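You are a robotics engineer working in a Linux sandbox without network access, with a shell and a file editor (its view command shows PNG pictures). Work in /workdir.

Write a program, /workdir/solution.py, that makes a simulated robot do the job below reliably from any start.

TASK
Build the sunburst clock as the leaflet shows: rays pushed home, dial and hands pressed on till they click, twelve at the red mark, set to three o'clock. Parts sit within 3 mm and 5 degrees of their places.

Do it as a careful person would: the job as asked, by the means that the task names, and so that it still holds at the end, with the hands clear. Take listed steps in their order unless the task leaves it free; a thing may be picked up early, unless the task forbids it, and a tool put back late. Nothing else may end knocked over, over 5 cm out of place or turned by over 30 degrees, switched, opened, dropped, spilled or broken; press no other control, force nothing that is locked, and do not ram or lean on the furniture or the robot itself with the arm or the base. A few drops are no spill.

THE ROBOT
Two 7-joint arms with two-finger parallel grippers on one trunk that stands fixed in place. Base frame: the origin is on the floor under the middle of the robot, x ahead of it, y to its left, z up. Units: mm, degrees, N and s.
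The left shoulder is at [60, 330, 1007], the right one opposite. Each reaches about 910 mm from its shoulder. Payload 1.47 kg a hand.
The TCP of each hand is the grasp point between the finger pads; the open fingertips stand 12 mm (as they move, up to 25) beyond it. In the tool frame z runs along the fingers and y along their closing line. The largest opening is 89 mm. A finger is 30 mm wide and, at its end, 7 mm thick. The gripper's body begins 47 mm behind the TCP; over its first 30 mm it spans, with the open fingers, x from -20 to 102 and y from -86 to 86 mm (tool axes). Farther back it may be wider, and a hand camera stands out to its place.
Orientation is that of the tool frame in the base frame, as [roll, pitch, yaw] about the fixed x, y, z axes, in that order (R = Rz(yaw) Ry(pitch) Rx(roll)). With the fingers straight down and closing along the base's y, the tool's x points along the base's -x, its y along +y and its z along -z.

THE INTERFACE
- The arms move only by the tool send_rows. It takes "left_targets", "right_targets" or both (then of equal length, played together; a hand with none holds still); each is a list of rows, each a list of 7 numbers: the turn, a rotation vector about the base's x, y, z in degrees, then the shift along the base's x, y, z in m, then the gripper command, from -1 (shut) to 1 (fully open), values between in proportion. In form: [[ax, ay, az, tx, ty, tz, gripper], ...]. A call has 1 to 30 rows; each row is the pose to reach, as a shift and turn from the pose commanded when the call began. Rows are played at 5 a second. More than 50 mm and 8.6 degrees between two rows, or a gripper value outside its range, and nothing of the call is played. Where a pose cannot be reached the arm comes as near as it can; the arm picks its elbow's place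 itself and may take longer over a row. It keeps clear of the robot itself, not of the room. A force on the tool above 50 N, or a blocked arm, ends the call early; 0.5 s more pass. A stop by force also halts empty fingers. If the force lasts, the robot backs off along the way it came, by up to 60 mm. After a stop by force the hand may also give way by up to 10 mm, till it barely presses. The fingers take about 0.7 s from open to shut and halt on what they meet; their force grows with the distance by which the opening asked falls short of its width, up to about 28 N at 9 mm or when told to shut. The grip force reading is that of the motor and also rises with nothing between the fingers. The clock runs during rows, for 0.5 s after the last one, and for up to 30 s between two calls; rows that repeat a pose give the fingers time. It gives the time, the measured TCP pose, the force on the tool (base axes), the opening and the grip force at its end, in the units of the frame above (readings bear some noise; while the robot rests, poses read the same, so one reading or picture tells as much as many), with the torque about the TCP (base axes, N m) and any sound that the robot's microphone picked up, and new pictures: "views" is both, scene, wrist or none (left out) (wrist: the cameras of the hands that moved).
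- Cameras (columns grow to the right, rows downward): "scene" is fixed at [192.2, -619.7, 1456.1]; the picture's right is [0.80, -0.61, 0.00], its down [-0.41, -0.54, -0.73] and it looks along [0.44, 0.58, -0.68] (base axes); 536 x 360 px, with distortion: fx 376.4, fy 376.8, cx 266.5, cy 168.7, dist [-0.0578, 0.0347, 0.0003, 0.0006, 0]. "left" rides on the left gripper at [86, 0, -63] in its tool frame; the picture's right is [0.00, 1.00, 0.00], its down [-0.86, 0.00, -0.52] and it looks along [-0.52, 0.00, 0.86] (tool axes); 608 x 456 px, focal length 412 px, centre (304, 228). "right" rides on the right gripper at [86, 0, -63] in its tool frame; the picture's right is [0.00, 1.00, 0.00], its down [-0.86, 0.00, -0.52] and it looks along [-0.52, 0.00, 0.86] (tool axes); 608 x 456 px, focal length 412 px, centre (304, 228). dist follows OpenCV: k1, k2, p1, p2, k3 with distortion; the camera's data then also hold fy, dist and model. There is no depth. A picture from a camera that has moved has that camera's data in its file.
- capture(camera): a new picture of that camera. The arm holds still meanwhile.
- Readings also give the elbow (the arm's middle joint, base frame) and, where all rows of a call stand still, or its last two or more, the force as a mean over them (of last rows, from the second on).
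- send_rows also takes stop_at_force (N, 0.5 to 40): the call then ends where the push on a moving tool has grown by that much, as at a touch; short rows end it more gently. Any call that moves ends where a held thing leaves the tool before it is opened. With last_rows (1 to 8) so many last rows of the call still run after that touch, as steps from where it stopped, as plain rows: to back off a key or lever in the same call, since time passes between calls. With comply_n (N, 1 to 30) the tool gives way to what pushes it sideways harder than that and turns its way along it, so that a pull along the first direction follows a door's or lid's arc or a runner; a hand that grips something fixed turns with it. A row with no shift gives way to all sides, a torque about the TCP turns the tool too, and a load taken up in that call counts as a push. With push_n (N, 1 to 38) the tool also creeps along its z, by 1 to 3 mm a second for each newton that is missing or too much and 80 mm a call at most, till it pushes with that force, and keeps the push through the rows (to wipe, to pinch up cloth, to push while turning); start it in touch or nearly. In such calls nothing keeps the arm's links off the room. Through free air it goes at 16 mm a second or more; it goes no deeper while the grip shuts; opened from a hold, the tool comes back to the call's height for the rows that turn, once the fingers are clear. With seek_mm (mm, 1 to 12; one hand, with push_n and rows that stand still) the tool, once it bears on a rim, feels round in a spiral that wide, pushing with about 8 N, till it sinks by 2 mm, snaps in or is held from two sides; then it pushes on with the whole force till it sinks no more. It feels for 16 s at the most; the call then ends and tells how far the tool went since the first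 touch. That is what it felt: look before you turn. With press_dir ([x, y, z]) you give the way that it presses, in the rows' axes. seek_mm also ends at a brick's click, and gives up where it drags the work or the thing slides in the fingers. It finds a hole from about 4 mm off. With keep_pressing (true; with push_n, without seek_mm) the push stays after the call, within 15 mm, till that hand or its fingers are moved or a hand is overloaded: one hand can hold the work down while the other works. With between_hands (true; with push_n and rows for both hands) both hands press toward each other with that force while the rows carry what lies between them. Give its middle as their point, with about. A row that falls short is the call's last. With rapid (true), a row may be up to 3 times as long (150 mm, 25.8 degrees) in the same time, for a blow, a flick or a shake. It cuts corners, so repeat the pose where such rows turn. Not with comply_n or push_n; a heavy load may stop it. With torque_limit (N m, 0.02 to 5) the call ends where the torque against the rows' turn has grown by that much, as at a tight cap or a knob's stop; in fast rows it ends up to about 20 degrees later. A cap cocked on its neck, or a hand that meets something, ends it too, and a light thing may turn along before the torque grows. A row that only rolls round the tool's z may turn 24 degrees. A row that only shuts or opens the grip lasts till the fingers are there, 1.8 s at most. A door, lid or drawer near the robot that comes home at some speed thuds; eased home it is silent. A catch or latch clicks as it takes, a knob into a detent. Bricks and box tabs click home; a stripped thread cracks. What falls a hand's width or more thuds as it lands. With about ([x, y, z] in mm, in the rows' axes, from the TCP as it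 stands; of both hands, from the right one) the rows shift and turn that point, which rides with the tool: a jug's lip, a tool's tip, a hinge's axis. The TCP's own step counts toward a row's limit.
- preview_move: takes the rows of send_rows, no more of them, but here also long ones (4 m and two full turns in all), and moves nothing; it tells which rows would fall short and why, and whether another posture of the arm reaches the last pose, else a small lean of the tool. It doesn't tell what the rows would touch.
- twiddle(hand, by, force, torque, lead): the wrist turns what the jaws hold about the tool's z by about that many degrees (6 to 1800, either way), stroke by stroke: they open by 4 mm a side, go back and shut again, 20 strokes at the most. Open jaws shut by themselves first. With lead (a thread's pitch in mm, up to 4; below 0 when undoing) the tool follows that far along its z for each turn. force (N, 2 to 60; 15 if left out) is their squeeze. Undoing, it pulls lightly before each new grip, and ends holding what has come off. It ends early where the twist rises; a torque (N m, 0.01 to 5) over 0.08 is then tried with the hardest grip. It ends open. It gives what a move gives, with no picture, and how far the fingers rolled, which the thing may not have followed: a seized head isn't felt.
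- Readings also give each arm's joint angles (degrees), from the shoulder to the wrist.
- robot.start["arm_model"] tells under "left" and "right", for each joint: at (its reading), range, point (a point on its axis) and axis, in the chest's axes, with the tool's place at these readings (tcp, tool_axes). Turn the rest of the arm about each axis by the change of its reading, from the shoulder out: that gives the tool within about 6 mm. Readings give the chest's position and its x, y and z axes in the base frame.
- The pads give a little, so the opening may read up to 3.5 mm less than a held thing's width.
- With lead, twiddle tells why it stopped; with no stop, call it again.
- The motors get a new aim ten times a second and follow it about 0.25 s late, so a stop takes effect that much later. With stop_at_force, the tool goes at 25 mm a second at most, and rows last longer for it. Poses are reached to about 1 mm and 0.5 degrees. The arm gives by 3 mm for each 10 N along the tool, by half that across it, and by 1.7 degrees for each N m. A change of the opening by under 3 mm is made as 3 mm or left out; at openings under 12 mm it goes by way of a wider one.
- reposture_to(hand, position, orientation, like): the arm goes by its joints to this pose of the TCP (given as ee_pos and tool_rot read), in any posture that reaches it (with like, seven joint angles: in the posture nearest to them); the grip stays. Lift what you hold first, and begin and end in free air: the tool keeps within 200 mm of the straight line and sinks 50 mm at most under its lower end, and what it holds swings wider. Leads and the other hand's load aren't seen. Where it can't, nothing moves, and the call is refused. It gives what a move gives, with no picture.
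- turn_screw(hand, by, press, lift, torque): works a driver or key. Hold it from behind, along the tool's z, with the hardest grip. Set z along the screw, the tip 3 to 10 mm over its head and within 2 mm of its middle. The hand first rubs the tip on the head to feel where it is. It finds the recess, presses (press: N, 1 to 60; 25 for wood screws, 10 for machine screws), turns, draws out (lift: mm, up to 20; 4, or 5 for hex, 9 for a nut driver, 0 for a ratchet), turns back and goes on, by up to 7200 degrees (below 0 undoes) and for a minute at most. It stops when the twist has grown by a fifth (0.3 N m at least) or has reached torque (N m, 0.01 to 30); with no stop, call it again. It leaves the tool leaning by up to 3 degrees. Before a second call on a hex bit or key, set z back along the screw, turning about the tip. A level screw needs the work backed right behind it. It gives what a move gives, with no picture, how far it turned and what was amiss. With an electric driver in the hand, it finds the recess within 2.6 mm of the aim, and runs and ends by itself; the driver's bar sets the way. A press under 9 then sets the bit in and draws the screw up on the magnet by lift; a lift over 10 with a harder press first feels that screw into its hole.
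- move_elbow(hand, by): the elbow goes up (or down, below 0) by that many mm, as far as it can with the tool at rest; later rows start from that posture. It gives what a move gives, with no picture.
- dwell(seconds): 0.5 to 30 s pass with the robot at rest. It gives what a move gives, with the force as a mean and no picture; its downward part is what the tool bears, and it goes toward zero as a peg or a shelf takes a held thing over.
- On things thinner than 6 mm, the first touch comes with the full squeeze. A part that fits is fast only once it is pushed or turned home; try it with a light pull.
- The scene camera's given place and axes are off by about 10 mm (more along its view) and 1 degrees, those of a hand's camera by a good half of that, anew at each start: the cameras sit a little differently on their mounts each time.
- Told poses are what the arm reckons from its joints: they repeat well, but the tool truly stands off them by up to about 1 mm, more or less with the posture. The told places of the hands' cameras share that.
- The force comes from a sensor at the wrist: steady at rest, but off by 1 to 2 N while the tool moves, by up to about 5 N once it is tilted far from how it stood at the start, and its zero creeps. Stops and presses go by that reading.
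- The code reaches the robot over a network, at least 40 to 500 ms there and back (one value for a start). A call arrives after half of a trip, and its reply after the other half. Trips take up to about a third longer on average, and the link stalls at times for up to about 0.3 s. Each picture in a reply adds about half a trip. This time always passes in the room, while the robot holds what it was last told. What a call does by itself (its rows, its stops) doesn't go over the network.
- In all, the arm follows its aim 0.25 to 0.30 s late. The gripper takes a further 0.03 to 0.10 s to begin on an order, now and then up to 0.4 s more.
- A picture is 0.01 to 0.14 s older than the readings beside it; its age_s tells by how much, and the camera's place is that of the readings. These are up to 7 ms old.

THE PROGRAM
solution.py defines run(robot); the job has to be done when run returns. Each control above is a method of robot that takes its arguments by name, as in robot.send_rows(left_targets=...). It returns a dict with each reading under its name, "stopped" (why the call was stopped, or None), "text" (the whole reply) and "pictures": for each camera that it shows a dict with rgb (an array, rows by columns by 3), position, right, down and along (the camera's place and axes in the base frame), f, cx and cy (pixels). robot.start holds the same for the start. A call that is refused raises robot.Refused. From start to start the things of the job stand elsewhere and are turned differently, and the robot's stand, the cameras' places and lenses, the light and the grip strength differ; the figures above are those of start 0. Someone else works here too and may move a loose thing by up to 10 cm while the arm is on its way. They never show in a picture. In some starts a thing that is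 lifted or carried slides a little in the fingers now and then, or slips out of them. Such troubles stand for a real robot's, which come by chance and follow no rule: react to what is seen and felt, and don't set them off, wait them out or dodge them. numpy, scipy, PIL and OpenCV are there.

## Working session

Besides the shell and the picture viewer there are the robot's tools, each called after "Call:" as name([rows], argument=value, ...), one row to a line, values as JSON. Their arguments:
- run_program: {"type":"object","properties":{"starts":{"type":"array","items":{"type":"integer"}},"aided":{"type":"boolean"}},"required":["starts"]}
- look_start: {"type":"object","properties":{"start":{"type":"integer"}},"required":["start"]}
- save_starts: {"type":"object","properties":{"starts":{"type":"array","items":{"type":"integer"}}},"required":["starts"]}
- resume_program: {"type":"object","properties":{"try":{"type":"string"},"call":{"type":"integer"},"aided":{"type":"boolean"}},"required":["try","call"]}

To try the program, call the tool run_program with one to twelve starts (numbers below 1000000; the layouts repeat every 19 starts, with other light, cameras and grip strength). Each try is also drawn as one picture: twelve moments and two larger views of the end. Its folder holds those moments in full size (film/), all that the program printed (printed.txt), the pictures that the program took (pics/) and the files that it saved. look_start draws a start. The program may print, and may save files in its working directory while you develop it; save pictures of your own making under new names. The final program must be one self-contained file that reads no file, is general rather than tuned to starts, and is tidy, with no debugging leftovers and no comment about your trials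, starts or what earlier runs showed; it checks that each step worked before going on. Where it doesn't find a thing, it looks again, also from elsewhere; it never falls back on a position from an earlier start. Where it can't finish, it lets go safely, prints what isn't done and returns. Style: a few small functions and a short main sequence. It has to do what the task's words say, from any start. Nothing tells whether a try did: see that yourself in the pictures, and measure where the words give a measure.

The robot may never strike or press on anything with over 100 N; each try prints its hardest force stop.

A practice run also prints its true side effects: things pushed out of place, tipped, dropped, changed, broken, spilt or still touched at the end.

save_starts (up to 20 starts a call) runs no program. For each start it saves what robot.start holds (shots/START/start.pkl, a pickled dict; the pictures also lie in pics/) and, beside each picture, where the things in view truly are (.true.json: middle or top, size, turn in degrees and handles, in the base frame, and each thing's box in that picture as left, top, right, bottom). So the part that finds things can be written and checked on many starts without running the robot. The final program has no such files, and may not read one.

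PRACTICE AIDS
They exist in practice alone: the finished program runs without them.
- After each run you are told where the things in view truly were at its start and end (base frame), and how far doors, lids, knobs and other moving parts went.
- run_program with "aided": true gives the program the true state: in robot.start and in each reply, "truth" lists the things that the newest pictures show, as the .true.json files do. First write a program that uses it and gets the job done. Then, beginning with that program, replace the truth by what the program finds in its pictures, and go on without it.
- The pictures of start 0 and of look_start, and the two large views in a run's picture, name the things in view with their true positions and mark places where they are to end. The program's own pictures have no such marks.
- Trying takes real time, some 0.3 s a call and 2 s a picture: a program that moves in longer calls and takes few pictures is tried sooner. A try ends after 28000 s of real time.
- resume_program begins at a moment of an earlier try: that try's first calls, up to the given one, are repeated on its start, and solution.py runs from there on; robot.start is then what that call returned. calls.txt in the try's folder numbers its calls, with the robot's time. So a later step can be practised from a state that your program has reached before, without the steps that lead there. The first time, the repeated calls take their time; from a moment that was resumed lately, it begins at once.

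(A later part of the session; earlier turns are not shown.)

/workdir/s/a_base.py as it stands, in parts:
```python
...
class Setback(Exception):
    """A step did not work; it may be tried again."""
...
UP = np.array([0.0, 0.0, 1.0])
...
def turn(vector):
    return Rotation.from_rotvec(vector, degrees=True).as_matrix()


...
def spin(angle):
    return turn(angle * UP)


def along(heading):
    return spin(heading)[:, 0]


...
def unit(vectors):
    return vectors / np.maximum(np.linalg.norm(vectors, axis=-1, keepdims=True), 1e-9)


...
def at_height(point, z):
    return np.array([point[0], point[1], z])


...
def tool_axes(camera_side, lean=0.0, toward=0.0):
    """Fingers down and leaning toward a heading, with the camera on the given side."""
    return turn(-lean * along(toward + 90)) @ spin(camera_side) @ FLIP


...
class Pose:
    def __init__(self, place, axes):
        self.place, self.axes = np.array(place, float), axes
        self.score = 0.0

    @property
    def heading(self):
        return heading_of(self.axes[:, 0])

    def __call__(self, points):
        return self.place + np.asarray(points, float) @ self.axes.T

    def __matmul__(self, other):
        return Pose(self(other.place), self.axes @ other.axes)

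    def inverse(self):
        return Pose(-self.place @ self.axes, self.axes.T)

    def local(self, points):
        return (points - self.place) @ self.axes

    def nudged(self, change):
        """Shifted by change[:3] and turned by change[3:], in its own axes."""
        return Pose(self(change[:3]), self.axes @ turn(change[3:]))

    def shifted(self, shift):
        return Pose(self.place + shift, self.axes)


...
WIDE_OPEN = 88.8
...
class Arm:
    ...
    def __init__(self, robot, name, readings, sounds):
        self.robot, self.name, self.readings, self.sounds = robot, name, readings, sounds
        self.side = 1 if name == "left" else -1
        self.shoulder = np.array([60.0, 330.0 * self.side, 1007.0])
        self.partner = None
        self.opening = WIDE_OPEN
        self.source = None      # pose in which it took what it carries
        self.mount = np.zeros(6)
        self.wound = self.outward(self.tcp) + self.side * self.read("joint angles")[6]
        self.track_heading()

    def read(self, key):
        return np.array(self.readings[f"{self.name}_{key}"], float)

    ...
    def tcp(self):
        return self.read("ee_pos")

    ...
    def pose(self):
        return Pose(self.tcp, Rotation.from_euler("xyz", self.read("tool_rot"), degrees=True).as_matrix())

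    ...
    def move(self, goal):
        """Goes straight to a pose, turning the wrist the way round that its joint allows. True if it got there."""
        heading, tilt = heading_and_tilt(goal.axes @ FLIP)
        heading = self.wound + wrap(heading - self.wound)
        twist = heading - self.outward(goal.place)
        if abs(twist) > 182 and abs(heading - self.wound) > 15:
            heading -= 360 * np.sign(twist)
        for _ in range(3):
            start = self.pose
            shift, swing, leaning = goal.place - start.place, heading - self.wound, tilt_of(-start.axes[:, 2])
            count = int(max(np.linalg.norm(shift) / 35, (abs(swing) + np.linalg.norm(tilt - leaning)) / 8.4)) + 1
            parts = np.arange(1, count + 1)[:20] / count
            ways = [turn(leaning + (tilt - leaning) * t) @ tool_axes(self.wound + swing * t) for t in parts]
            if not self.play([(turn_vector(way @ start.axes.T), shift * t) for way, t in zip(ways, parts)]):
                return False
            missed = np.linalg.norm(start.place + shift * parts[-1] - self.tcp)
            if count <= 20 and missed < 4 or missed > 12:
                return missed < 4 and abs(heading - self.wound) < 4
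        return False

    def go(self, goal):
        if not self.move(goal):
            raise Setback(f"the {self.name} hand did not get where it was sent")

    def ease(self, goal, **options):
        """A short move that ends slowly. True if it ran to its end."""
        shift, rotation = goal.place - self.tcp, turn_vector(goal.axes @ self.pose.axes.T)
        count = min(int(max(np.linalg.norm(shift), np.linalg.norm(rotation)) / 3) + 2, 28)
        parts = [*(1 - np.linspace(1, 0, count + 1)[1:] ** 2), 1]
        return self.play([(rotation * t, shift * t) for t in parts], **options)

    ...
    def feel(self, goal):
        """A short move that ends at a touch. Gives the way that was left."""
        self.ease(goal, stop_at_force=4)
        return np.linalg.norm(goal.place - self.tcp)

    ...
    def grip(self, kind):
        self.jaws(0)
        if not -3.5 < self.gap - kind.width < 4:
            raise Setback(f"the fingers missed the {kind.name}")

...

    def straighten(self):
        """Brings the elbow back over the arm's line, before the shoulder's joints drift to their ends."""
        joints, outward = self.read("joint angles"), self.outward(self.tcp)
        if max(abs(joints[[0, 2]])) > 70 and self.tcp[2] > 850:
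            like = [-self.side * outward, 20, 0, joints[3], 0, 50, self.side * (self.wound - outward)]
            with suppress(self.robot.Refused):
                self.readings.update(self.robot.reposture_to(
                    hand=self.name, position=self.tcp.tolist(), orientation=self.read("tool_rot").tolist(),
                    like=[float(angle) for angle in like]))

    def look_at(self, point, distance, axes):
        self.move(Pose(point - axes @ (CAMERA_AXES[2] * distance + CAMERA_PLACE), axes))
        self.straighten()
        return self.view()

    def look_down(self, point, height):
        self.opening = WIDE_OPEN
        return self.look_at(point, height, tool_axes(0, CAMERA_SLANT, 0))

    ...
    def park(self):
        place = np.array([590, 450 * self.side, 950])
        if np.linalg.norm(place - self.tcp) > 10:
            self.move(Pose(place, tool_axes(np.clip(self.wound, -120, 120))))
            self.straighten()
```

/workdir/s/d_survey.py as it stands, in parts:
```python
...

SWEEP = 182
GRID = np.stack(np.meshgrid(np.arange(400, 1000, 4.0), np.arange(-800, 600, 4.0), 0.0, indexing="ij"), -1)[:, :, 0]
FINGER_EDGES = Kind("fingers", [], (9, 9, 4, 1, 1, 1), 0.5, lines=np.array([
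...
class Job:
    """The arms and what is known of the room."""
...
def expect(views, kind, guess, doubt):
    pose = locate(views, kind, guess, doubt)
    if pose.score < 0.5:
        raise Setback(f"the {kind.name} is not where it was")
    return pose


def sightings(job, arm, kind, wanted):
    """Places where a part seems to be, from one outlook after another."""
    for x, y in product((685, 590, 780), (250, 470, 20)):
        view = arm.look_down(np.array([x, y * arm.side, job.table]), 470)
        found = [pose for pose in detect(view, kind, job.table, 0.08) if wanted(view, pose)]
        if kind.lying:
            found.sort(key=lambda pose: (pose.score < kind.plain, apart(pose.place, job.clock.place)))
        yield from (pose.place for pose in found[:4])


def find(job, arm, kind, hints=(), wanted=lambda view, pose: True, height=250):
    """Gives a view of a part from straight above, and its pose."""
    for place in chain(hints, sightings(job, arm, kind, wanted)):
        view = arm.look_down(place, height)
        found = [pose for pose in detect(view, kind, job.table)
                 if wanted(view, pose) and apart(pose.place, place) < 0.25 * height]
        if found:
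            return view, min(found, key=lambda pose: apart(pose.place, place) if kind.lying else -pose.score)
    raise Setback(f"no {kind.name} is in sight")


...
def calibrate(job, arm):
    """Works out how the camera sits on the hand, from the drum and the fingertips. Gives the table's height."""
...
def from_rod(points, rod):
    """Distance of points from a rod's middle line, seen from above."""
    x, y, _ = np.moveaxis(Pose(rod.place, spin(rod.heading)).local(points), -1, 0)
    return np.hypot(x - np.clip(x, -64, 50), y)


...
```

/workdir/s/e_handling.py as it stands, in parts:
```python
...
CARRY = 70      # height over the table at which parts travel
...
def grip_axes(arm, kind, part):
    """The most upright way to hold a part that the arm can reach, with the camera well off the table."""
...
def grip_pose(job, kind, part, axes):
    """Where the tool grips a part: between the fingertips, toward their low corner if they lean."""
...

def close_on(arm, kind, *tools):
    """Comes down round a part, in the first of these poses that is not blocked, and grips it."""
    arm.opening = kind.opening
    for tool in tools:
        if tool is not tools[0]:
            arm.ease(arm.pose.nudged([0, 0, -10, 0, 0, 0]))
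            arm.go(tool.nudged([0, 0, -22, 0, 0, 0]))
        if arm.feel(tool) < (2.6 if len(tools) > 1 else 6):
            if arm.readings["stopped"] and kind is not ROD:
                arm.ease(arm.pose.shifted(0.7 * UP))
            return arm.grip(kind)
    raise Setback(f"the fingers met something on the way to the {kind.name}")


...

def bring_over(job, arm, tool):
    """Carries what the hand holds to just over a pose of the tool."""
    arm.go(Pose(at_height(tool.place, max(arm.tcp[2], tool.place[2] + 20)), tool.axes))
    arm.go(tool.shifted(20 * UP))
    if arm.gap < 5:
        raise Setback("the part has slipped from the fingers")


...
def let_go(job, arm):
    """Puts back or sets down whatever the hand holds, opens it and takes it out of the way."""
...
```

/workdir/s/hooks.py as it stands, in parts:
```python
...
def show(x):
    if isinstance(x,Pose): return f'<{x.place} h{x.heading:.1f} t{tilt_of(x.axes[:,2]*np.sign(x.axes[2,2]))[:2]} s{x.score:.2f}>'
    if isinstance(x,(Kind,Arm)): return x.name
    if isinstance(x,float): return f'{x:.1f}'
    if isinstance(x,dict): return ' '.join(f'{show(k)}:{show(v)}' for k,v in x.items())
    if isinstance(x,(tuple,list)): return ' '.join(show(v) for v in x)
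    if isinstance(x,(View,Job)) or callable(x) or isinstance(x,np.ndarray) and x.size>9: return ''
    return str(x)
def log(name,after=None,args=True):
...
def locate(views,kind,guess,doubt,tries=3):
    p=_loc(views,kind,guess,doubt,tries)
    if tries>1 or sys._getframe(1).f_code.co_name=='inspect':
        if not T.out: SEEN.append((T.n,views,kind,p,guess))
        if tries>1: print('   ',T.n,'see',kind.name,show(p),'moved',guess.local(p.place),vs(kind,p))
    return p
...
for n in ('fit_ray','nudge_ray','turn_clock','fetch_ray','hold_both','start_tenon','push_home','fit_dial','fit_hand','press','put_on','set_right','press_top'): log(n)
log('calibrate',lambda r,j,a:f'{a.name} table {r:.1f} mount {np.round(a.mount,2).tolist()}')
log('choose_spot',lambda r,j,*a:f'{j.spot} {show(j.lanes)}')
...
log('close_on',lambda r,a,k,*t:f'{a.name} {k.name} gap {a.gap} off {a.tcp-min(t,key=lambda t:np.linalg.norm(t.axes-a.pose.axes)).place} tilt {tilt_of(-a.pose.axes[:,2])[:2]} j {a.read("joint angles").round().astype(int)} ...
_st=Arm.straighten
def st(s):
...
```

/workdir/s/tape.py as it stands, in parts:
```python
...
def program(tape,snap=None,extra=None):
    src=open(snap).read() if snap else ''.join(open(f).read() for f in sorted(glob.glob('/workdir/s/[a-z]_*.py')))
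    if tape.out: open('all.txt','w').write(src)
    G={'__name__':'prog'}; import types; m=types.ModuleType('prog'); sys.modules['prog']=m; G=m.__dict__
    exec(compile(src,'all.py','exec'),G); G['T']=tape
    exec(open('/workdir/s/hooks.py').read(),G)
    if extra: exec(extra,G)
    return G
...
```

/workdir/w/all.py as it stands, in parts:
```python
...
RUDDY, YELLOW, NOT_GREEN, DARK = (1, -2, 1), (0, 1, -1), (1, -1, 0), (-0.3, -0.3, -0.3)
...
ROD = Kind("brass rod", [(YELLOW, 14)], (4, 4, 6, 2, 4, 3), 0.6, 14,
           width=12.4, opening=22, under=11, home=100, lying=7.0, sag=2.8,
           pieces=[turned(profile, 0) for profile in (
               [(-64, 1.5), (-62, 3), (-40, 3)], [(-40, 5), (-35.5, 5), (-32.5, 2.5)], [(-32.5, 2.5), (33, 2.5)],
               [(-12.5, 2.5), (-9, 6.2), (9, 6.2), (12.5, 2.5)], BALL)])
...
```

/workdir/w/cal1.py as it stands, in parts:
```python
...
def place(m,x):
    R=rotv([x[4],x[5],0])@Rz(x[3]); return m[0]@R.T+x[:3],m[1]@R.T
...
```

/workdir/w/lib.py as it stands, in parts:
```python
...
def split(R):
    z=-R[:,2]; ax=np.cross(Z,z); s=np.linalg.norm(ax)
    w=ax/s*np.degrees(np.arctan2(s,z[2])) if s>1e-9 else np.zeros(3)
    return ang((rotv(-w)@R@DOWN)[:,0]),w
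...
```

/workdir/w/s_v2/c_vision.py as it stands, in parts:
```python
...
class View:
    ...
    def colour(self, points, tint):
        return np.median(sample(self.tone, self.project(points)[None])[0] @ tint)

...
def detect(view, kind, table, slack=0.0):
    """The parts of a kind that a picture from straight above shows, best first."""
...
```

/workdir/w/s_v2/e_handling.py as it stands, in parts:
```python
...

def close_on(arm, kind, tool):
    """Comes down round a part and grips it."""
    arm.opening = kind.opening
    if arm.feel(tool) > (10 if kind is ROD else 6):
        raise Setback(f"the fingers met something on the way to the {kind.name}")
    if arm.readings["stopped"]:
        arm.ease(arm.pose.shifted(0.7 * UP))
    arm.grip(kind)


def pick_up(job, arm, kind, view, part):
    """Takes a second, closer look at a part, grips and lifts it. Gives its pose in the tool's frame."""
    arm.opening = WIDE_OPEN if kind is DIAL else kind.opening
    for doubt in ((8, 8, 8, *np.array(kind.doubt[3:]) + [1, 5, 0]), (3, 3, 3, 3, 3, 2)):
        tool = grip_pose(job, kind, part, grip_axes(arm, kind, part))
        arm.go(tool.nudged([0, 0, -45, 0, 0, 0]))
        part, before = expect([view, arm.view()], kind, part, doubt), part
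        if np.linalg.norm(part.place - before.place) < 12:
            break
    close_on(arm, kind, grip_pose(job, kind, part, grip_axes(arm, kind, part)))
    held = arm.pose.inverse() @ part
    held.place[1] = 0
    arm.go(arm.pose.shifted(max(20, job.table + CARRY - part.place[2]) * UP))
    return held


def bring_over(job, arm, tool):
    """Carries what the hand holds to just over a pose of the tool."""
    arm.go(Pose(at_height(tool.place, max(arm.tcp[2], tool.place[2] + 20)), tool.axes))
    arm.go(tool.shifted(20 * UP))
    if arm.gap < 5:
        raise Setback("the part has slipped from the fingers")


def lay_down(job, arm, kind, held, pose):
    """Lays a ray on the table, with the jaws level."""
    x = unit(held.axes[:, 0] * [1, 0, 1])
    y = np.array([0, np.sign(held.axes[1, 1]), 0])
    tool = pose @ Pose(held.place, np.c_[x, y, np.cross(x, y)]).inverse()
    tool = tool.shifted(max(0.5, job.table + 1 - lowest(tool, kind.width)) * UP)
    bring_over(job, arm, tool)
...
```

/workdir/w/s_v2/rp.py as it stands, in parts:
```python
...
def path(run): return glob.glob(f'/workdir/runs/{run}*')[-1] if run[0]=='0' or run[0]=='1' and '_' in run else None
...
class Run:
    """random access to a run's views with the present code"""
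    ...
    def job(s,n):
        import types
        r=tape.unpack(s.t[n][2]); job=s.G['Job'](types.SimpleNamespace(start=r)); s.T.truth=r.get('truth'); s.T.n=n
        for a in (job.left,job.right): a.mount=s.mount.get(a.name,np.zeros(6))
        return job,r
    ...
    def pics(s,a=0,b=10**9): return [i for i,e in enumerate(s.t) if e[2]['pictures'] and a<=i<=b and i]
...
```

View /workdir/w/a.png

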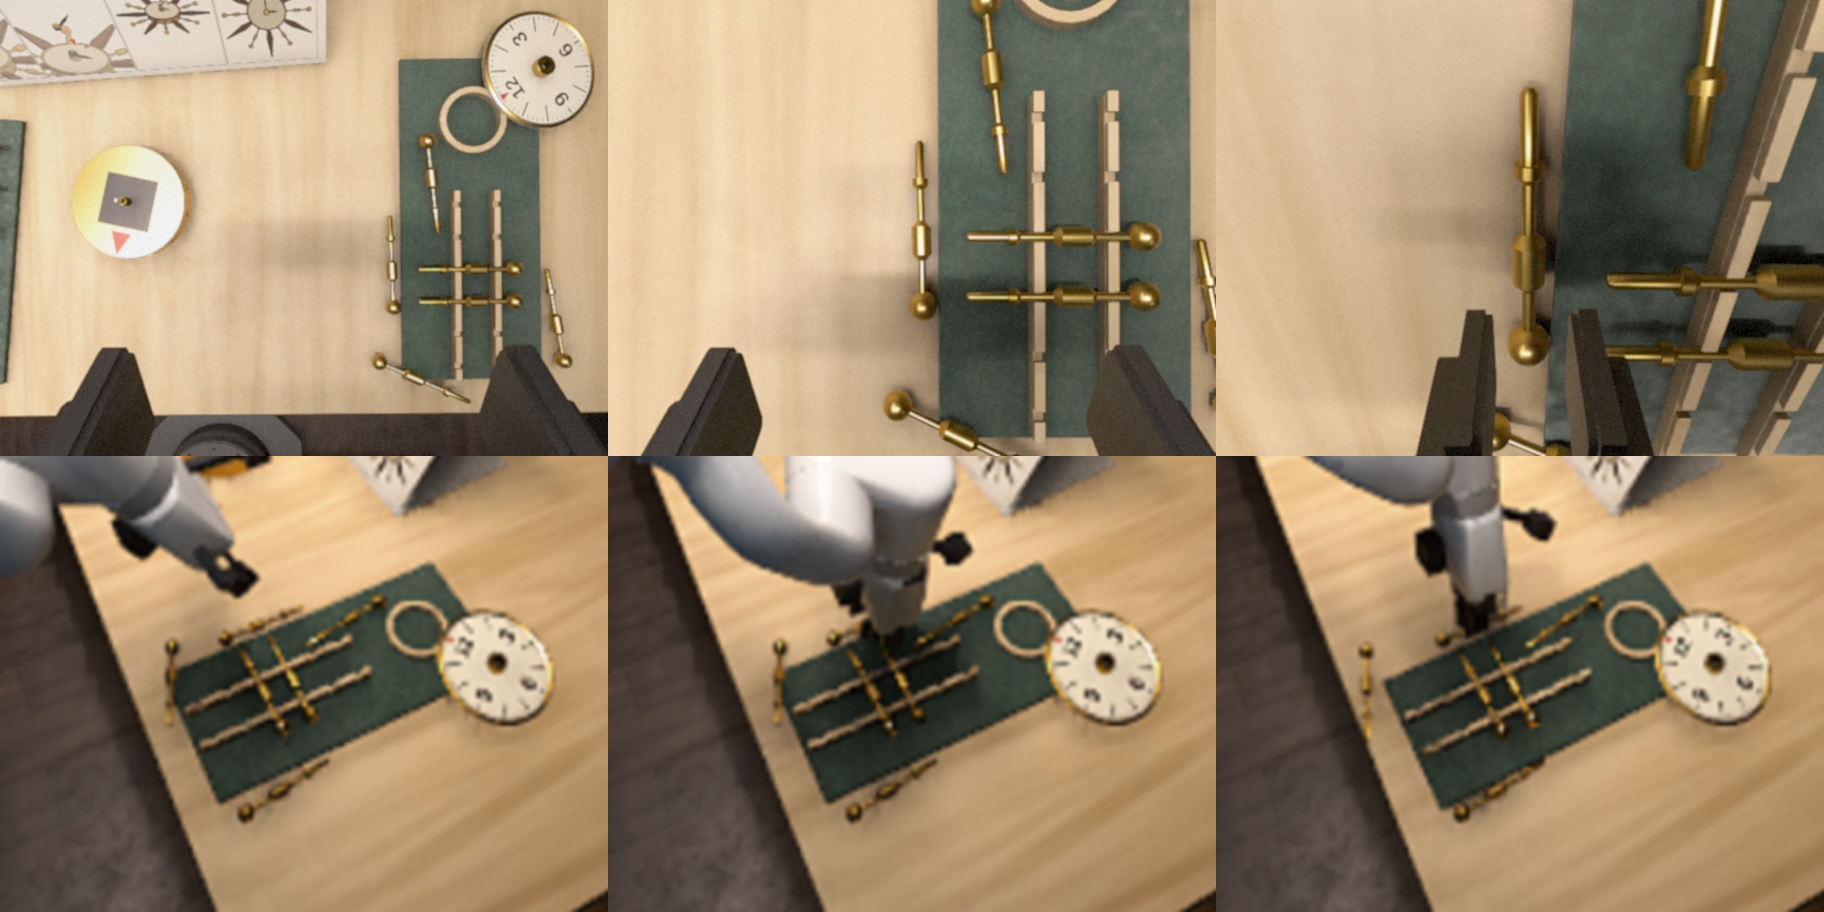

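```bash
cd /workdir/s; cat > ed.py <<'E'
def sub(f,a,b,n=1):
    s=open(f).read(); assert s.count(a)>=1,(f,a); open(f,'w').write(s.replace(a,b) if n==0 else s.replace(a,b,n))
def between(f,a,b,new):
    s=open(f).read(); i=s.index(a); j=s.index(b,i) if b else len(s); open(f,'w').write(s[:i]+new+s[j:])
E
python - <<'E'
from ed import *
between('a_base.py','    def straighten','    def look_at','''    def reposture(self):
        """Brings the arm into its usual posture, elbow bent and over the arm's line; the tool returns to its pose."""
        outward = self.outward(self.tcp)
        like = [-self.side * outward, 20, 0, max(self.joints[3], 60), 0, 50, self.side * (self.wound - outward)]
        with suppress(self.robot.Refused):
            self.readings.update(self.robot.reposture_to(
                hand=self.name, position=self.tcp.tolist(), orientation=self.read("tool_rot").tolist(),
                like=[float(angle) for angle in like]))

    def rest_shoulder(self):
        """High over the table, undoes the drift of the shoulder's joints toward their ends."""
        if max(abs(self.joints[[0, 2]])) > 70 and self.tcp[2] > 850:
            self.reposture()

''')
sub('a_base.py','self.straighten()','self.rest_shoulder()',0)
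sub('a_base.py','''    @property
    def gap(self):''','''    @property
    def joints(self):
        return self.read("joint angles")

    @property
    def gap(self):''')
sub('a_base.py','self.side * self.read("joint angles")[6]','self.side * self.joints[6]')
sub('a_base.py','''        for _ in range(3):
            start = self.pose
''','''        for _ in range(3):
            if self.joints[3] < 15:         # the elbow is overstretched
                self.reposture()
            start = self.pose
''')
sub('hooks.py','Arm.straighten','Arm.reposture',0)
between('d_survey.py','def sightings','def find(','''def mat_beside(job, view, rod):
    """How far a rod on the table must shift along its y to leave the fingers room beside the mat."""
    if rod.place[2] > job.table + 10:
        return 0.0
    flat = Pose(at_height(rod.place, job.table + MAT_HEIGHT), spin(rod.heading))
    for gap, side in product(range(10, FINGER_ROOM), (1, -1)):
        if any(view.colour(flat([(x + k, gap * side, 0) for k in (-2, 0, 2)]), NOT_GREEN) < -0.08 for x in (-13, 0, 13)):
            return float(side * (gap - 1 - FINGER_ROOM))
    return 0.0


def turn_to_go(job, view, kind, ray):
    """Rays go front first, but those by the clock before and those tight by the mat after all others."""
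    tight = kind is ROD and abs(mat_beside(job, view, ray)) > 12
    return ray.score < kind.plain, from_rod(job.clock.place, ray) > SWEEP + 20, tight, ray.place[0]


def sightings(job, arm, kind, wanted):
    """Places where a part seems to be, from one outlook after another."""
    for x, y in product((665, 580, 780), (300, 480, 60)):
        view = arm.look_down(np.array([x, y * arm.side, job.table]), 470)
        found = [pose for pose in detect(view, kind, job.table, 0.08) if wanted(view, pose)]
        if kind.lying:
            found.sort(key=lambda pose: turn_to_go(job, view, kind, pose))
        yield from (pose.place for pose in found[:4])


''')
sub('d_survey.py','SWEEP = 182\n','SWEEP = 182           # radius that the clock needs to turn\nMAT_HEIGHT = 8\nFINGER_ROOM = 25      # from a rod\'s middle line\n')
between('e_handling.py','def close_on','def bring_over','''def close_on(arm, kind, tool):
    """Comes down round a part and grips it."""
    arm.opening = kind.opening
    if arm.feel(tool) > 6:
        raise Setback(f"the fingers met something on the way to the {kind.name}")
    if arm.readings["stopped"] and kind is not ROD:
        arm.ease(arm.pose.shifted(0.7 * UP))
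    arm.grip(kind)


def draw_aside(job, arm, rod, axes, shift):
    """Comes down round a rod, leaning away from the mat, and draws it off the mat's edge. Gives its new pose."""
    away = unit(shift)
    leaning = grip_pose(job, ROD, rod, turn(13 * np.cross(UP, away)) @ axes).shifted(1.5 * away)
    arm.go(leaning.nudged([0, 0, -25, 0, 0, 0]))
    arm.feel(leaning.shifted(1.2 * UP))
    arm.ease(arm.pose.shifted(shift - 1.5 * away + 0.5 * UP))
    return rod.shifted(shift)


def pick_up(job, arm, kind, view, part):
    """Takes a second, closer look at a part, grips and lifts it. Gives its pose in the tool's frame."""
    arm.opening = WIDE_OPEN if kind is DIAL else kind.opening
    for doubt in ((8, 8, 8, *np.array(kind.doubt[3:]) + [1, 5, 0]), (3, 3, 3, 3, 3, 2)):
        tool = grip_pose(job, kind, part, grip_axes(arm, kind, part))
        arm.go(tool.nudged([0, 0, -45, 0, 0, 0]))
        part, before = expect([view, arm.view()], kind, part, doubt), part
        if np.linalg.norm(part.place - before.place) < 12:
            break
    part.place[2] = max(part.place[2], job.table + kind.lying)
    axes = grip_axes(arm, kind, part)
    shift = mat_beside(job, view, part) if kind is ROD else 0
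    if abs(shift) > 2:
        part = draw_aside(job, arm, part, axes, shift * along(part.heading + 90))
    close_on(arm, kind, grip_pose(job, kind, part, axes))
    arm.source = arm.pose
    held = arm.pose.inverse() @ part
    held.place[1] = 0
    arm.go(arm.pose.shifted(max(20, job.table + CARRY - part.place[2]) * UP))
    return held


''')
sub('hooks.py',"log('calibrate'","log('draw_aside',lambda r,j,a,rod,ax,sh:f'{sh} tcp {a.tcp} f {a.read(\"wrist_force\")}')\nlog('calibrate'")
E
cat > t21.py <<'E'
from rp import *
import re
for run in sorted(glob.glob('/workdir/runs/02[56]*')):
    R=Run(run.split('/')[-1]); G=R.G
    L=open(R.d+'/log.txt').read().split('\n'); seen=set()
    for l in L:
        if 'find brass' in l:
            n=int(l.split()[0]); key=tuple(round(float(x)/20) for x in re.search(r'<\[(.*?)\]',l)[1].split()[:2])
            if key in seen or float(re.search(r'<\[(.*?)\]',l)[1].split()[2])>741: continue
            seen.add(key)
            for m in (R.pics(0,n-1)[-1],n):
                v=R.view(m); job,_=R.job(m)
                print(run[-7:],m,[(p.place.round().tolist(),round(p.heading),G['mat_beside'](job,v,p)) for p in G['detect'](v,G['ROD'],730) if p.place[2]<742 and G['apart'](p.place,[600,-50])>150])
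E
python t21.py
```

```text
start65 376 [([630.0, -362.0, 741.0], 76, 0.0)]
start65 378 []
start65 543 []
start65 545 [([871.0, -172.0, 734.0], -24, 0.0)]
start65 712 [([630.0, -360.0, 742.0], 76, 0.0)]
start65 714 [([630.0, -360.0, 738.0], 77, -16.0)]
start67 410 []
start67 412 [([740.0, -185.0, 735.0], -1, 0.0)]
start67 722 []
start67 724 [([486.0, -346.0, 733.0], -94, -2.0)]
start68 406 [([645.0, -340.0, 742.0], -178, 0.0)]
start68 408 [([748.0, -385.0, 742.0], 7, 0.0), ([643.0, -341.0, 733.0], -179, -14.0), ([524.0, -363.0, 741.0], 65, 0.0)]
start68 482 [([644.0, -340.0, 742.0], -178, 0.0), ([746.0, -385.0, 742.0], 5, 0.0)]
start68 484 [([526.0, -363.0, 737.0], 68, 16.0), ([644.0, -341.0, 738.0], -179, -14.0)]
start72 478 [([711.0, -409.0, 742.0], -92, 0.0)]
start72 480 [([502.0, -400.0, 737.0], 110, 15.0), ([597.0, -476.0, 738.0], 174, 16.0)]
start72 672 []
start72 674 [([593.0, -475.0, 739.0], 174, 16.0)]
start74 523 []
start74 525 [([813.0, -265.0, 737.0], 45, -16.0)]
start74 645 [([504.0, -359.0, 742.0], -92, 0.0)]
start74 647 [([502.0, -360.0, 733.0], -91, -9.0)]
start10 14 [([739.0, -185.0, 742.0], 0, 0.0)]
start10 16 [([740.0, -186.0, 739.0], 0, 0.0)]
start11 15 []
start11 17 [([643.0, -342.0, 733.0], -179, -14.0), ([524.0, -364.0, 741.0], 64, 0.0), ([645.0, -435.0, 742.0], -91, 0.0), ([748.0, -387.0, 739.0], 7, -16.0)]
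start14 19 [([679.0, -384.0, 742.0], -89, 0.0), ([602.0, -285.0, 741.0], 176, 0.0)]
start14 21 [([601.0, -285.0, 735.0], 176, -9.0), ([507.0, -372.0, 741.0], -89, 0.0), ([610.0, -384.0, 741.0], -90, 0.0), ([646.0, -384.0, 741.0], -90, 0.0), ([682.0, -384.0, 741.0], -90, 0.0)]
start17 14 []
start17 16 [([814.0, -265.0, 737.0], 45, -16.0)]
_start8 14 [([867.0, -170.0, 742.0], -23, 0.0), ([629.0, -362.0, 742.0], 77, 0.0)]
_start8 16 [([716.0, -285.0, 741.0], -92, 0.0)]
```

```bash
cd /workdir/s; python - <<'E'
from ed import *
between('d_survey.py','def mat_beside','def turn_to_go','''def mat_beside(job, view, rod):
    """How far a rod beside the mat must shift along its y to leave the fingers room."""
    def green(x, y):
        flat = Pose(at_height(rod.place, job.table + MAT_HEIGHT), spin(rod.heading))
        return view.colour(flat([(x + k, y, 0) for k in (-2, 0, 2)]), NOT_GREEN) < -0.08

    if not any(green(x, 10) and green(x, -10) for x in range(-50, 30, 10)):
        for gap, side in product(range(10, FINGER_ROOM), (1, -1)):
            if any(green(x, gap * side) for x in (-13, 0, 13)):
                return float(side * (gap - 1 - FINGER_ROOM))
    return 0.0


''')
sub('d_survey.py','abs(mat_beside(job, view, ray)) > 12','abs(mat_beside(job, view, ray)) > 11')
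sub('e_handling.py','if kind is ROD else 0\n','if kind is ROD and part.place[2] < job.table + 9 else 0\n')
E
sed -i "s/if p.place\[2\]<742 and/if G['mat_beside'](job,v,p) and/" t21.py; python t21.py; grep -h "see brass" ../runs/025*/log.txt | grep -vE "moved \[ ?-?[0-9.]+ +-?[0-9.]+ +-?0\.[01]? *\]" | awk '{print $5,$6,$7,$8,$9,$10}' | grep -E " 7(3[7-9]|4[0-8])" | head -20
cat > rods_test.txt <<'E'
def run(robot):
    job=Job(robot); arm=job.right; job.left.park()
    job.table=calibrate(job,arm)
    for i,p in enumerate(TODO):
        try:
            view,rod=find(job,arm,ROD,[np.array(p)])
            held=pick_up(job,arm,ROD,view,rod); print('held',show(held))
            goal=Pose([job.clock.place[0]-100,-130+45*i,job.table+7],spin(0)@turn([0,-2.8,0]))
            tool=goal@held.inverse(); bring_over(job,arm,Pose(at_height(tool.place,810),tool_axes(-75)))
            v=arm.view(); print('carried gap',arm.gap,show(v.tool.inverse()@locate([v],ROD,v.tool@held,(3,3,3,1,9,3))))
            let_go(job,arm) if i<len(TODO)-1 else None
        except Setback as e: print('Trying again:',e); let_go(job,arm)
    print(arm.move(Pose([655,150,850],tool_axes(-75))),arm.joints,arm.move(Pose([655,-200,850],tool_axes(-75))),arm.joints)
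    let_go(job,arm); print(arm.tcp)
E
cat > ../solution.py <<'E'
import sys
sys.path.insert(0,'/workdir/s')
import tape
def run(robot):
    t=robot.start.get('truth') or []
    n=sorted([x['centre'] for x in t if x['name']=='brass rod' and x['centre'][2]<748])
    tape.go(robot,extra=open('/workdir/s/rods_test.txt').read()+f"TODO={n}\n")
E
```

```text
start65 376 []
start65 378 []
start65 543 []
start65 545 []
start65 712 []
start65 714 []
start67 410 []
start67 412 []
start67 722 [([488.0, -345.0, 744.0], -93, -3.0)]
start67 724 [([486.0, -346.0, 733.0], -94, -2.0)]
start68 406 [([645.0, -340.0, 742.0], -178, -14.0), ([526.0, -363.0, 743.0], 66, 16.0), ([583.0, -521.0, 745.0], -170, 12.0)]
start68 408 [([643.0, -341.0, 733.0], -179, -14.0), ([524.0, -363.0, 741.0], 65, 16.0), ([583.0, -520.0, 742.0], -168, 14.0)]
start68 482 [([644.0, -340.0, 742.0], -178, -14.0), ([527.0, -363.0, 744.0], 66, 16.0), ([584.0, -520.0, 742.0], -171, 12.0)]
start68 484 [([526.0, -363.0, 737.0], 68, 16.0), ([644.0, -341.0, 738.0], -179, -14.0), ([581.0, -518.0, 744.0], -170, 15.0)]
start72 478 [([502.0, -400.0, 744.0], 108, 14.0)]
start72 480 [([502.0, -400.0, 737.0], 110, 15.0), ([597.0, -476.0, 738.0], 174, 16.0)]
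start72 672 [([594.0, -475.0, 743.0], 173, 16.0)]
start72 674 [([593.0, -475.0, 739.0], 174, 16.0)]
start74 523 [([505.0, -358.0, 743.0], -93, -9.0)]
start74 525 []
start74 645 [([504.0, -359.0, 742.0], -92, -9.0)]
start74 647 [([502.0, -360.0, 733.0], -91, -9.0)]
start10 14 []
start10 16 []
start11 15 [([582.0, -521.0, 743.0], -169, 12.0), ([527.0, -363.0, 745.0], 65, 16.0), ([645.0, -341.0, 742.0], -178, -13.0)]
start11 17 [([643.0, -342.0, 733.0], -179, -14.0), ([524.0, -364.0, 741.0], 64, 16.0)]
start14 19 [([507.0, -369.0, 743.0], -91, -11.0), ([602.0, -285.0, 741.0], 176, -8.0)]
start14 21 [([601.0, -285.0, 735.0], 176, -9.0), ([507.0, -372.0, 741.0], -89, -11.0)]
start17 14 [([505.0, -359.0, 743.0], -91, -9.0)]
start17 16 []
_start8 14 []
_start8 16 []
<[ 629.5 -361.1 742.8] h76.7 t[
<[ 739.6 -185.1 735.6] h-1.5 t[
<[ 526. -363.8 744.5] h67.8 t[-7.6
<[ 744.6 -384.3 745.1] h6.5 t[
<[ 502.2 -401. 739.7] h110.2 t[-1.5
<[ 594.8 -474.3 743.9] h173.8 t[0.4
<[ 812.5 -265.2 741.6] h44.9 t[-3.7
```

Call:
run_program(starts=[11,17,15,14,4], aided=true)

```text
start 11: the program ran to its end; ended at 174 s after 94 calls; force stops 0; side effects: none; picture: runs/027_start11/film.png
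truly, at the start (base frame, mm): clock drum middle [722.0, -54.0, 756.0], turned 77.0 degrees; walnut ray middle [559.0, 173.0, 752.0], turned -95.0 degrees; brass rod middle [523.0, -370.0, 746.0], turned 68.0 degrees; walnut ray middle [605.0, 169.0, 752.0], turned -95.0 degrees; brass rod middle [649.0, -342.0, 737.0], turned -179.0 degrees; walnut ray middle [651.0, 165.0, 752.0], turned -95.0 degrees; brass rod middle [610.0, -424.0, 750.0], turned -90.0 degrees; walnut ray middle [697.0, 161.0, 752.0], turned -95.0 degrees; brass rod middle [645.0, -424.0, 750.0], turned -90.0 degrees; walnut ray middle [743.0, 157.0, 752.0], turned -95.0 degrees; brass rod middle [588.0, -524.0, 737.0], turned -172.0 degrees; walnut ray middle [789.0, 153.0, 752.0], turned -95.0 degrees; brass rod middle [738.0, -386.0, 745.0], turned 6.0 degrees; clock dial middle [864.0, -507.0, 746.0], turned 35.0 degrees; short hour hand middle [629.0, 271.0, 742.0], turned -5.0 degrees; long minute hand middle [747.0, 261.0, 743.0], turned -95.0 degrees
truly, at the end (base frame, mm): walnut ray middle [559.0, 173.0, 752.0], turned -95.0 degrees; brass rod middle [529.0, -371.0, 747.0], turned 72.0 degrees; walnut ray middle [605.0, 169.0, 752.0], turned -95.0 degrees; brass rod middle [649.0, -329.0, 737.0], turned -178.0 degrees; walnut ray middle [651.0, 165.0, 752.0], turned -95.0 degrees; brass rod middle [610.0, -424.0, 750.0], turned -90.0 degrees; walnut ray middle [697.0, 161.0, 752.0], turned -95.0 degrees; brass rod middle [645.0, -424.0, 750.0], turned -90.0 degrees; walnut ray middle [743.0, 157.0, 752.0], turned -95.0 degrees; brass rod middle [589.0, -534.0, 737.0], turned -172.0 degrees; walnut ray middle [789.0, 153.0, 752.0], turned -95.0 degrees; brass rod middle [738.0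, -386.0, 745.0], turned 6.0 degrees; clock dial middle [864.0, -507.0, 746.0], turned 35.0 degrees; short hour hand middle [629.0, 271.0, 742.0], turned -5.0 degrees; long minute hand middle [747.0, 261.0, 743.0], turned -95.0 degrees; rod rest middle [700.0, -430.0, 741.0], turned -90.0 degrees
calls 94 cpu 9

start 17: the program ran to its end; ended at 91 s after 47 calls; force stops 0; side effects: none; picture: runs/027_start17/film.png
truly, at the start (base frame, mm): clock drum middle [611.0, 32.0, 756.0], turned 102.0 degrees; walnut ray middle [563.0, 310.0, 752.0], turned -96.0 degrees; brass rod middle [540.0, -324.0, 750.0], turned -90.0 degrees; walnut ray middle [608.0, 305.0, 752.0], turned -96.0 degrees; brass rod middle [575.0, -324.0, 750.0], turned -90.0 degrees; walnut ray middle [654.0, 301.0, 752.0], turned -96.0 degrees; brass rod middle [809.0, -269.0, 746.0], turned 45.0 degrees; walnut ray middle [700.0, 296.0, 752.0], turned -96.0 degrees; brass rod middle [645.0, -324.0, 750.0], turned -90.0 degrees; walnut ray middle [746.0, 291.0, 752.0], turned -96.0 degrees; brass rod middle [503.0, -354.0, 737.0], turned -91.0 degrees; walnut ray middle [791.0, 286.0, 752.0], turned -96.0 degrees; brass rod middle [715.0, -324.0, 750.0], turned -90.0 degrees; clock dial middle [834.0, -411.0, 747.0], turned -172.0 degrees; short hour hand middle [634.0, 407.0, 742.0], turned -6.0 degrees; long minute hand middle [752.0, 395.0, 743.0], turned -96.0 degrees
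truly, at the end (base frame, mm): clock drum middle [611.0, 32.0, 756.0], turned 102.0 degrees; walnut ray middle [563.0, 310.0, 752.0], turned -96.0 degrees; brass rod middle [540.0, -324.0, 750.0], turned -90.0 degrees; walnut ray middle [608.0, 305.0, 752.0], turned -96.0 degrees; brass rod middle [575.0, -324.0, 750.0], turned -90.0 degrees; walnut ray middle [654.0, 301.0, 752.0], turned -96.0 degrees; brass rod middle [809.0, -269.0, 747.0], turned 44.0 degrees; walnut ray middle [700.0, 296.0, 752.0], turned -96.0 degrees; brass rod middle [645.0, -324.0, 750.0], turned -90.0 degrees; walnut ray middle [746.0, 291.0, 752.0], turned -96.0 degrees; brass rod middle [527.0, -158.0, 737.0], turned -76.0 degrees; walnut ray middle [791.0, 286.0, 752.0], turned -96.0 degrees; brass rod middle [715.0, -324.0, 750.0], turned -90.0 degrees; clock dial middle [834.0, -411.0, 747.0], turned -172.0 degrees; short hour hand middle [634.0, 407.0, 742.0], turned -6.0 degrees; long minute hand middle [752.0, 395.0, 743.0], turned -96.0 degrees
Trying again: the right hand did not get where it was sent
calls 47 cpu 5

start 15: the program ran to its end; ended at 117 s after 58 calls; force stops 0; side effects: none; picture: runs/027_start15/film.png
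truly, at the start (base frame, mm): clock drum middle [727.0, -103.0, 756.0], turned 112.0 degrees; walnut ray middle [559.0, 173.0, 752.0], turned -94.0 degrees; brass rod middle [505.0, -405.0, 741.0], turned 110.0 degrees; walnut ray middle [605.0, 170.0, 752.0], turned -94.0 degrees; brass rod middle [572.0, -391.0, 750.0], turned -93.0 degrees; walnut ray middle [650.0, 167.0, 752.0], turned -94.0 degrees; brass rod middle [607.0, -393.0, 750.0], turned -93.0 degrees; walnut ray middle [696.0, 164.0, 752.0], turned -94.0 degrees; brass rod middle [602.0, -474.0, 745.0], turned 174.0 degrees; walnut ray middle [742.0, 161.0, 752.0], turned -94.0 degrees; brass rod middle [677.0, -397.0, 750.0], turned -93.0 degrees; walnut ray middle [788.0, 158.0, 752.0], turned -94.0 degrees; brass rod middle [712.0, -399.0, 750.0], turned -93.0 degrees; clock dial middle [821.0, -419.0, 755.0], turned 94.0 degrees; short hour hand middle [626.0, 273.0, 742.0], turned -4.0 degrees; long minute hand middle [744.0, 265.0, 743.0], turned -94.0 degrees
truly, at the end (base frame, mm): clock drum middle [727.0, -103.0, 756.0], turned 112.0 degrees; walnut ray middle [559.0, 173.0, 752.0], turned -94.0 degrees; brass rod middle [505.0, -406.0, 741.0], turned 110.0 degrees; walnut ray middle [605.0, 170.0, 752.0], turned -94.0 degrees; brass rod middle [572.0, -391.0, 750.0], turned -93.0 degrees; walnut ray middle [650.0, 167.0, 752.0], turned -94.0 degrees; brass rod middle [608.0, -391.0, 750.0], turned -93.0 degrees; walnut ray middle [696.0, 164.0, 752.0], turned -94.0 degrees; brass rod middle [602.0, -474.0, 745.0], turned 174.0 degrees; walnut ray middle [742.0, 161.0, 752.0], turned -94.0 degrees; brass rod middle [677.0, -397.0, 750.0], turned -93.0 degrees; walnut ray middle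 [788.0, 158.0, 752.0], turned -94.0 degrees; brass rod middle [712.0, -399.0, 750.0], turned -93.0 degrees; clock dial middle [821.0, -419.0, 755.0], turned 94.0 degrees; short hour hand middle [626.0, 273.0, 742.0], turned -4.0 degrees; long minute hand middle [744.0, 265.0, 743.0], turned -94.0 degrees
calls 58 cpu 5

start 14: the program ran to its end; ended at 102 s after 61 calls; force stops 0; side effects: none; picture: runs/027_start14/film.png
truly, at the start (base frame, mm): clock drum middle [621.0, -141.0, 756.0], turned 61.0 degrees; walnut ray middle [565.0, 234.0, 752.0], turned -90.0 degrees; brass rod middle [540.0, -374.0, 750.0], turned -90.0 degrees; walnut ray middle [611.0, 234.0, 752.0], turned -90.0 degrees; brass rod middle [505.0, -365.0, 737.0], turned -89.0 degrees; walnut ray middle [657.0, 234.0, 752.0], turned -90.0 degrees; brass rod middle [610.0, -374.0, 750.0], turned -90.0 degrees; walnut ray middle [703.0, 234.0, 752.0], turned -90.0 degrees; brass rod middle [645.0, -374.0, 750.0], turned -90.0 degrees; walnut ray middle [749.0, 234.0, 752.0], turned -90.0 degrees; brass rod middle [680.0, -374.0, 750.0], turned -90.0 degrees; walnut ray middle [795.0, 234.0, 752.0], turned -90.0 degrees; brass rod middle [608.0, -286.0, 737.0], turned 176.0 degrees; clock dial middle [808.0, -401.0, 755.0], turned 54.0 degrees; short hour hand middle [626.0, 338.0, 742.0], turned 0.0 degrees; long minute hand middle [745.0, 338.0, 743.0], turned -90.0 degrees
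truly, at the end (base frame, mm): clock drum middle [621.0, -141.0, 756.0], turned 61.0 degrees; walnut ray middle [565.0, 234.0, 752.0], turned -90.0 degrees; brass rod middle [540.0, -374.0, 750.0], turned -90.0 degrees; walnut ray middle [611.0, 234.0, 752.0], turned -90.0 degrees; brass rod middle [494.0, -367.0, 737.0], turned -89.0 degrees; walnut ray middle [657.0, 234.0, 752.0], turned -90.0 degrees; brass rod middle [610.0, -374.0, 750.0], turned -90.0 degrees; walnut ray middle [703.0, 234.0, 752.0], turned -90.0 degrees; brass rod middle [645.0, -374.0, 750.0], turned -90.0 degrees; walnut ray middle [749.0, 234.0, 752.0], turned -90.0 degrees; brass rod middle [680.0, -374.0, 750.0], turned -90.0 degrees; walnut ray middle [795.0, 234.0, 752.0], turned -90.0 degrees; brass rod middle [609.0, -277.0, 737.0], turned 176.0 degrees; clock dial middle [808.0, -401.0, 755.0], turned 54.0 degrees; short hour hand middle [626.0, 338.0, 742.0], turned 0.0 degrees; long minute hand middle [745.0, 338.0, 743.0], turned -90.0 degrees
calls 61 cpu 6

start 4: the program ran to its end; ended at 141 s after 72 calls; force stops 0; side effects: none; picture: runs/027_start4/film.png
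truly, at the start (base frame, mm): clock drum middle [701.0, -39.0, 756.0], turned 151.0 degrees; walnut ray middle [565.0, 260.0, 752.0], turned -97.0 degrees; brass rod middle [537.0, -395.0, 750.0], turned -88.0 degrees; walnut ray middle [610.0, 254.0, 752.0], turned -97.0 degrees; brass rod middle [572.0, -394.0, 750.0], turned -88.0 degrees; walnut ray middle [656.0, 248.0, 752.0], turned -97.0 degrees; brass rod middle [683.0, -284.0, 737.0], turned 4.0 degrees; walnut ray middle [702.0, 243.0, 752.0], turned -97.0 degrees; brass rod middle [642.0, -392.0, 750.0], turned -88.0 degrees; walnut ray middle [747.0, 237.0, 752.0], turned -97.0 degrees; brass rod middle [841.0, -285.0, 737.0], turned 1.0 degrees; walnut ray middle [793.0, 231.0, 752.0], turned -97.0 degrees; brass rod middle [504.0, -461.0, 737.0], turned 87.0 degrees; clock dial middle [858.0, -468.0, 747.0], turned 54.0 degrees; short hour hand middle [638.0, 356.0, 742.0], turned -7.0 degrees; long minute hand middle [756.0, 340.0, 743.0], turned -97.0 degrees
truly, at the end (base frame, mm): clock drum middle [701.0, -39.0, 756.0], turned 151.0 degrees; walnut ray middle [565.0, 260.0, 752.0], turned -97.0 degrees; brass rod middle [537.0, -395.0, 750.0], turned -88.0 degrees; walnut ray middle [610.0, 254.0, 752.0], turned -97.0 degrees; brass rod middle [572.0, -394.0, 750.0], turned -88.0 degrees; walnut ray middle [656.0, 248.0, 752.0], turned -97.0 degrees; brass rod middle [682.0, -285.0, 737.0], turned 4.0 degrees; walnut ray middle [702.0, 243.0, 752.0], turned -97.0 degrees; brass rod middle [642.0, -392.0, 750.0], turned -88.0 degrees; walnut ray middle [747.0, 237.0, 752.0], turned -97.0 degrees; brass rod middle [841.0, -283.0, 737.0], turned 2.0 degrees; walnut ray middle [793.0,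 231.0, 752.0], turned -97.0 degrees; brass rod middle [494.0, -460.0, 737.0], turned 87.0 degrees; clock dial middle [858.0, -468.0, 747.0], turned 54.0 degrees; short hour hand middle [638.0, 356.0, 742.0], turned -7.0 degrees; long minute hand middle [756.0, 340.0, 743.0], turned -97.0 degrees
calls 72 cpu 6
```

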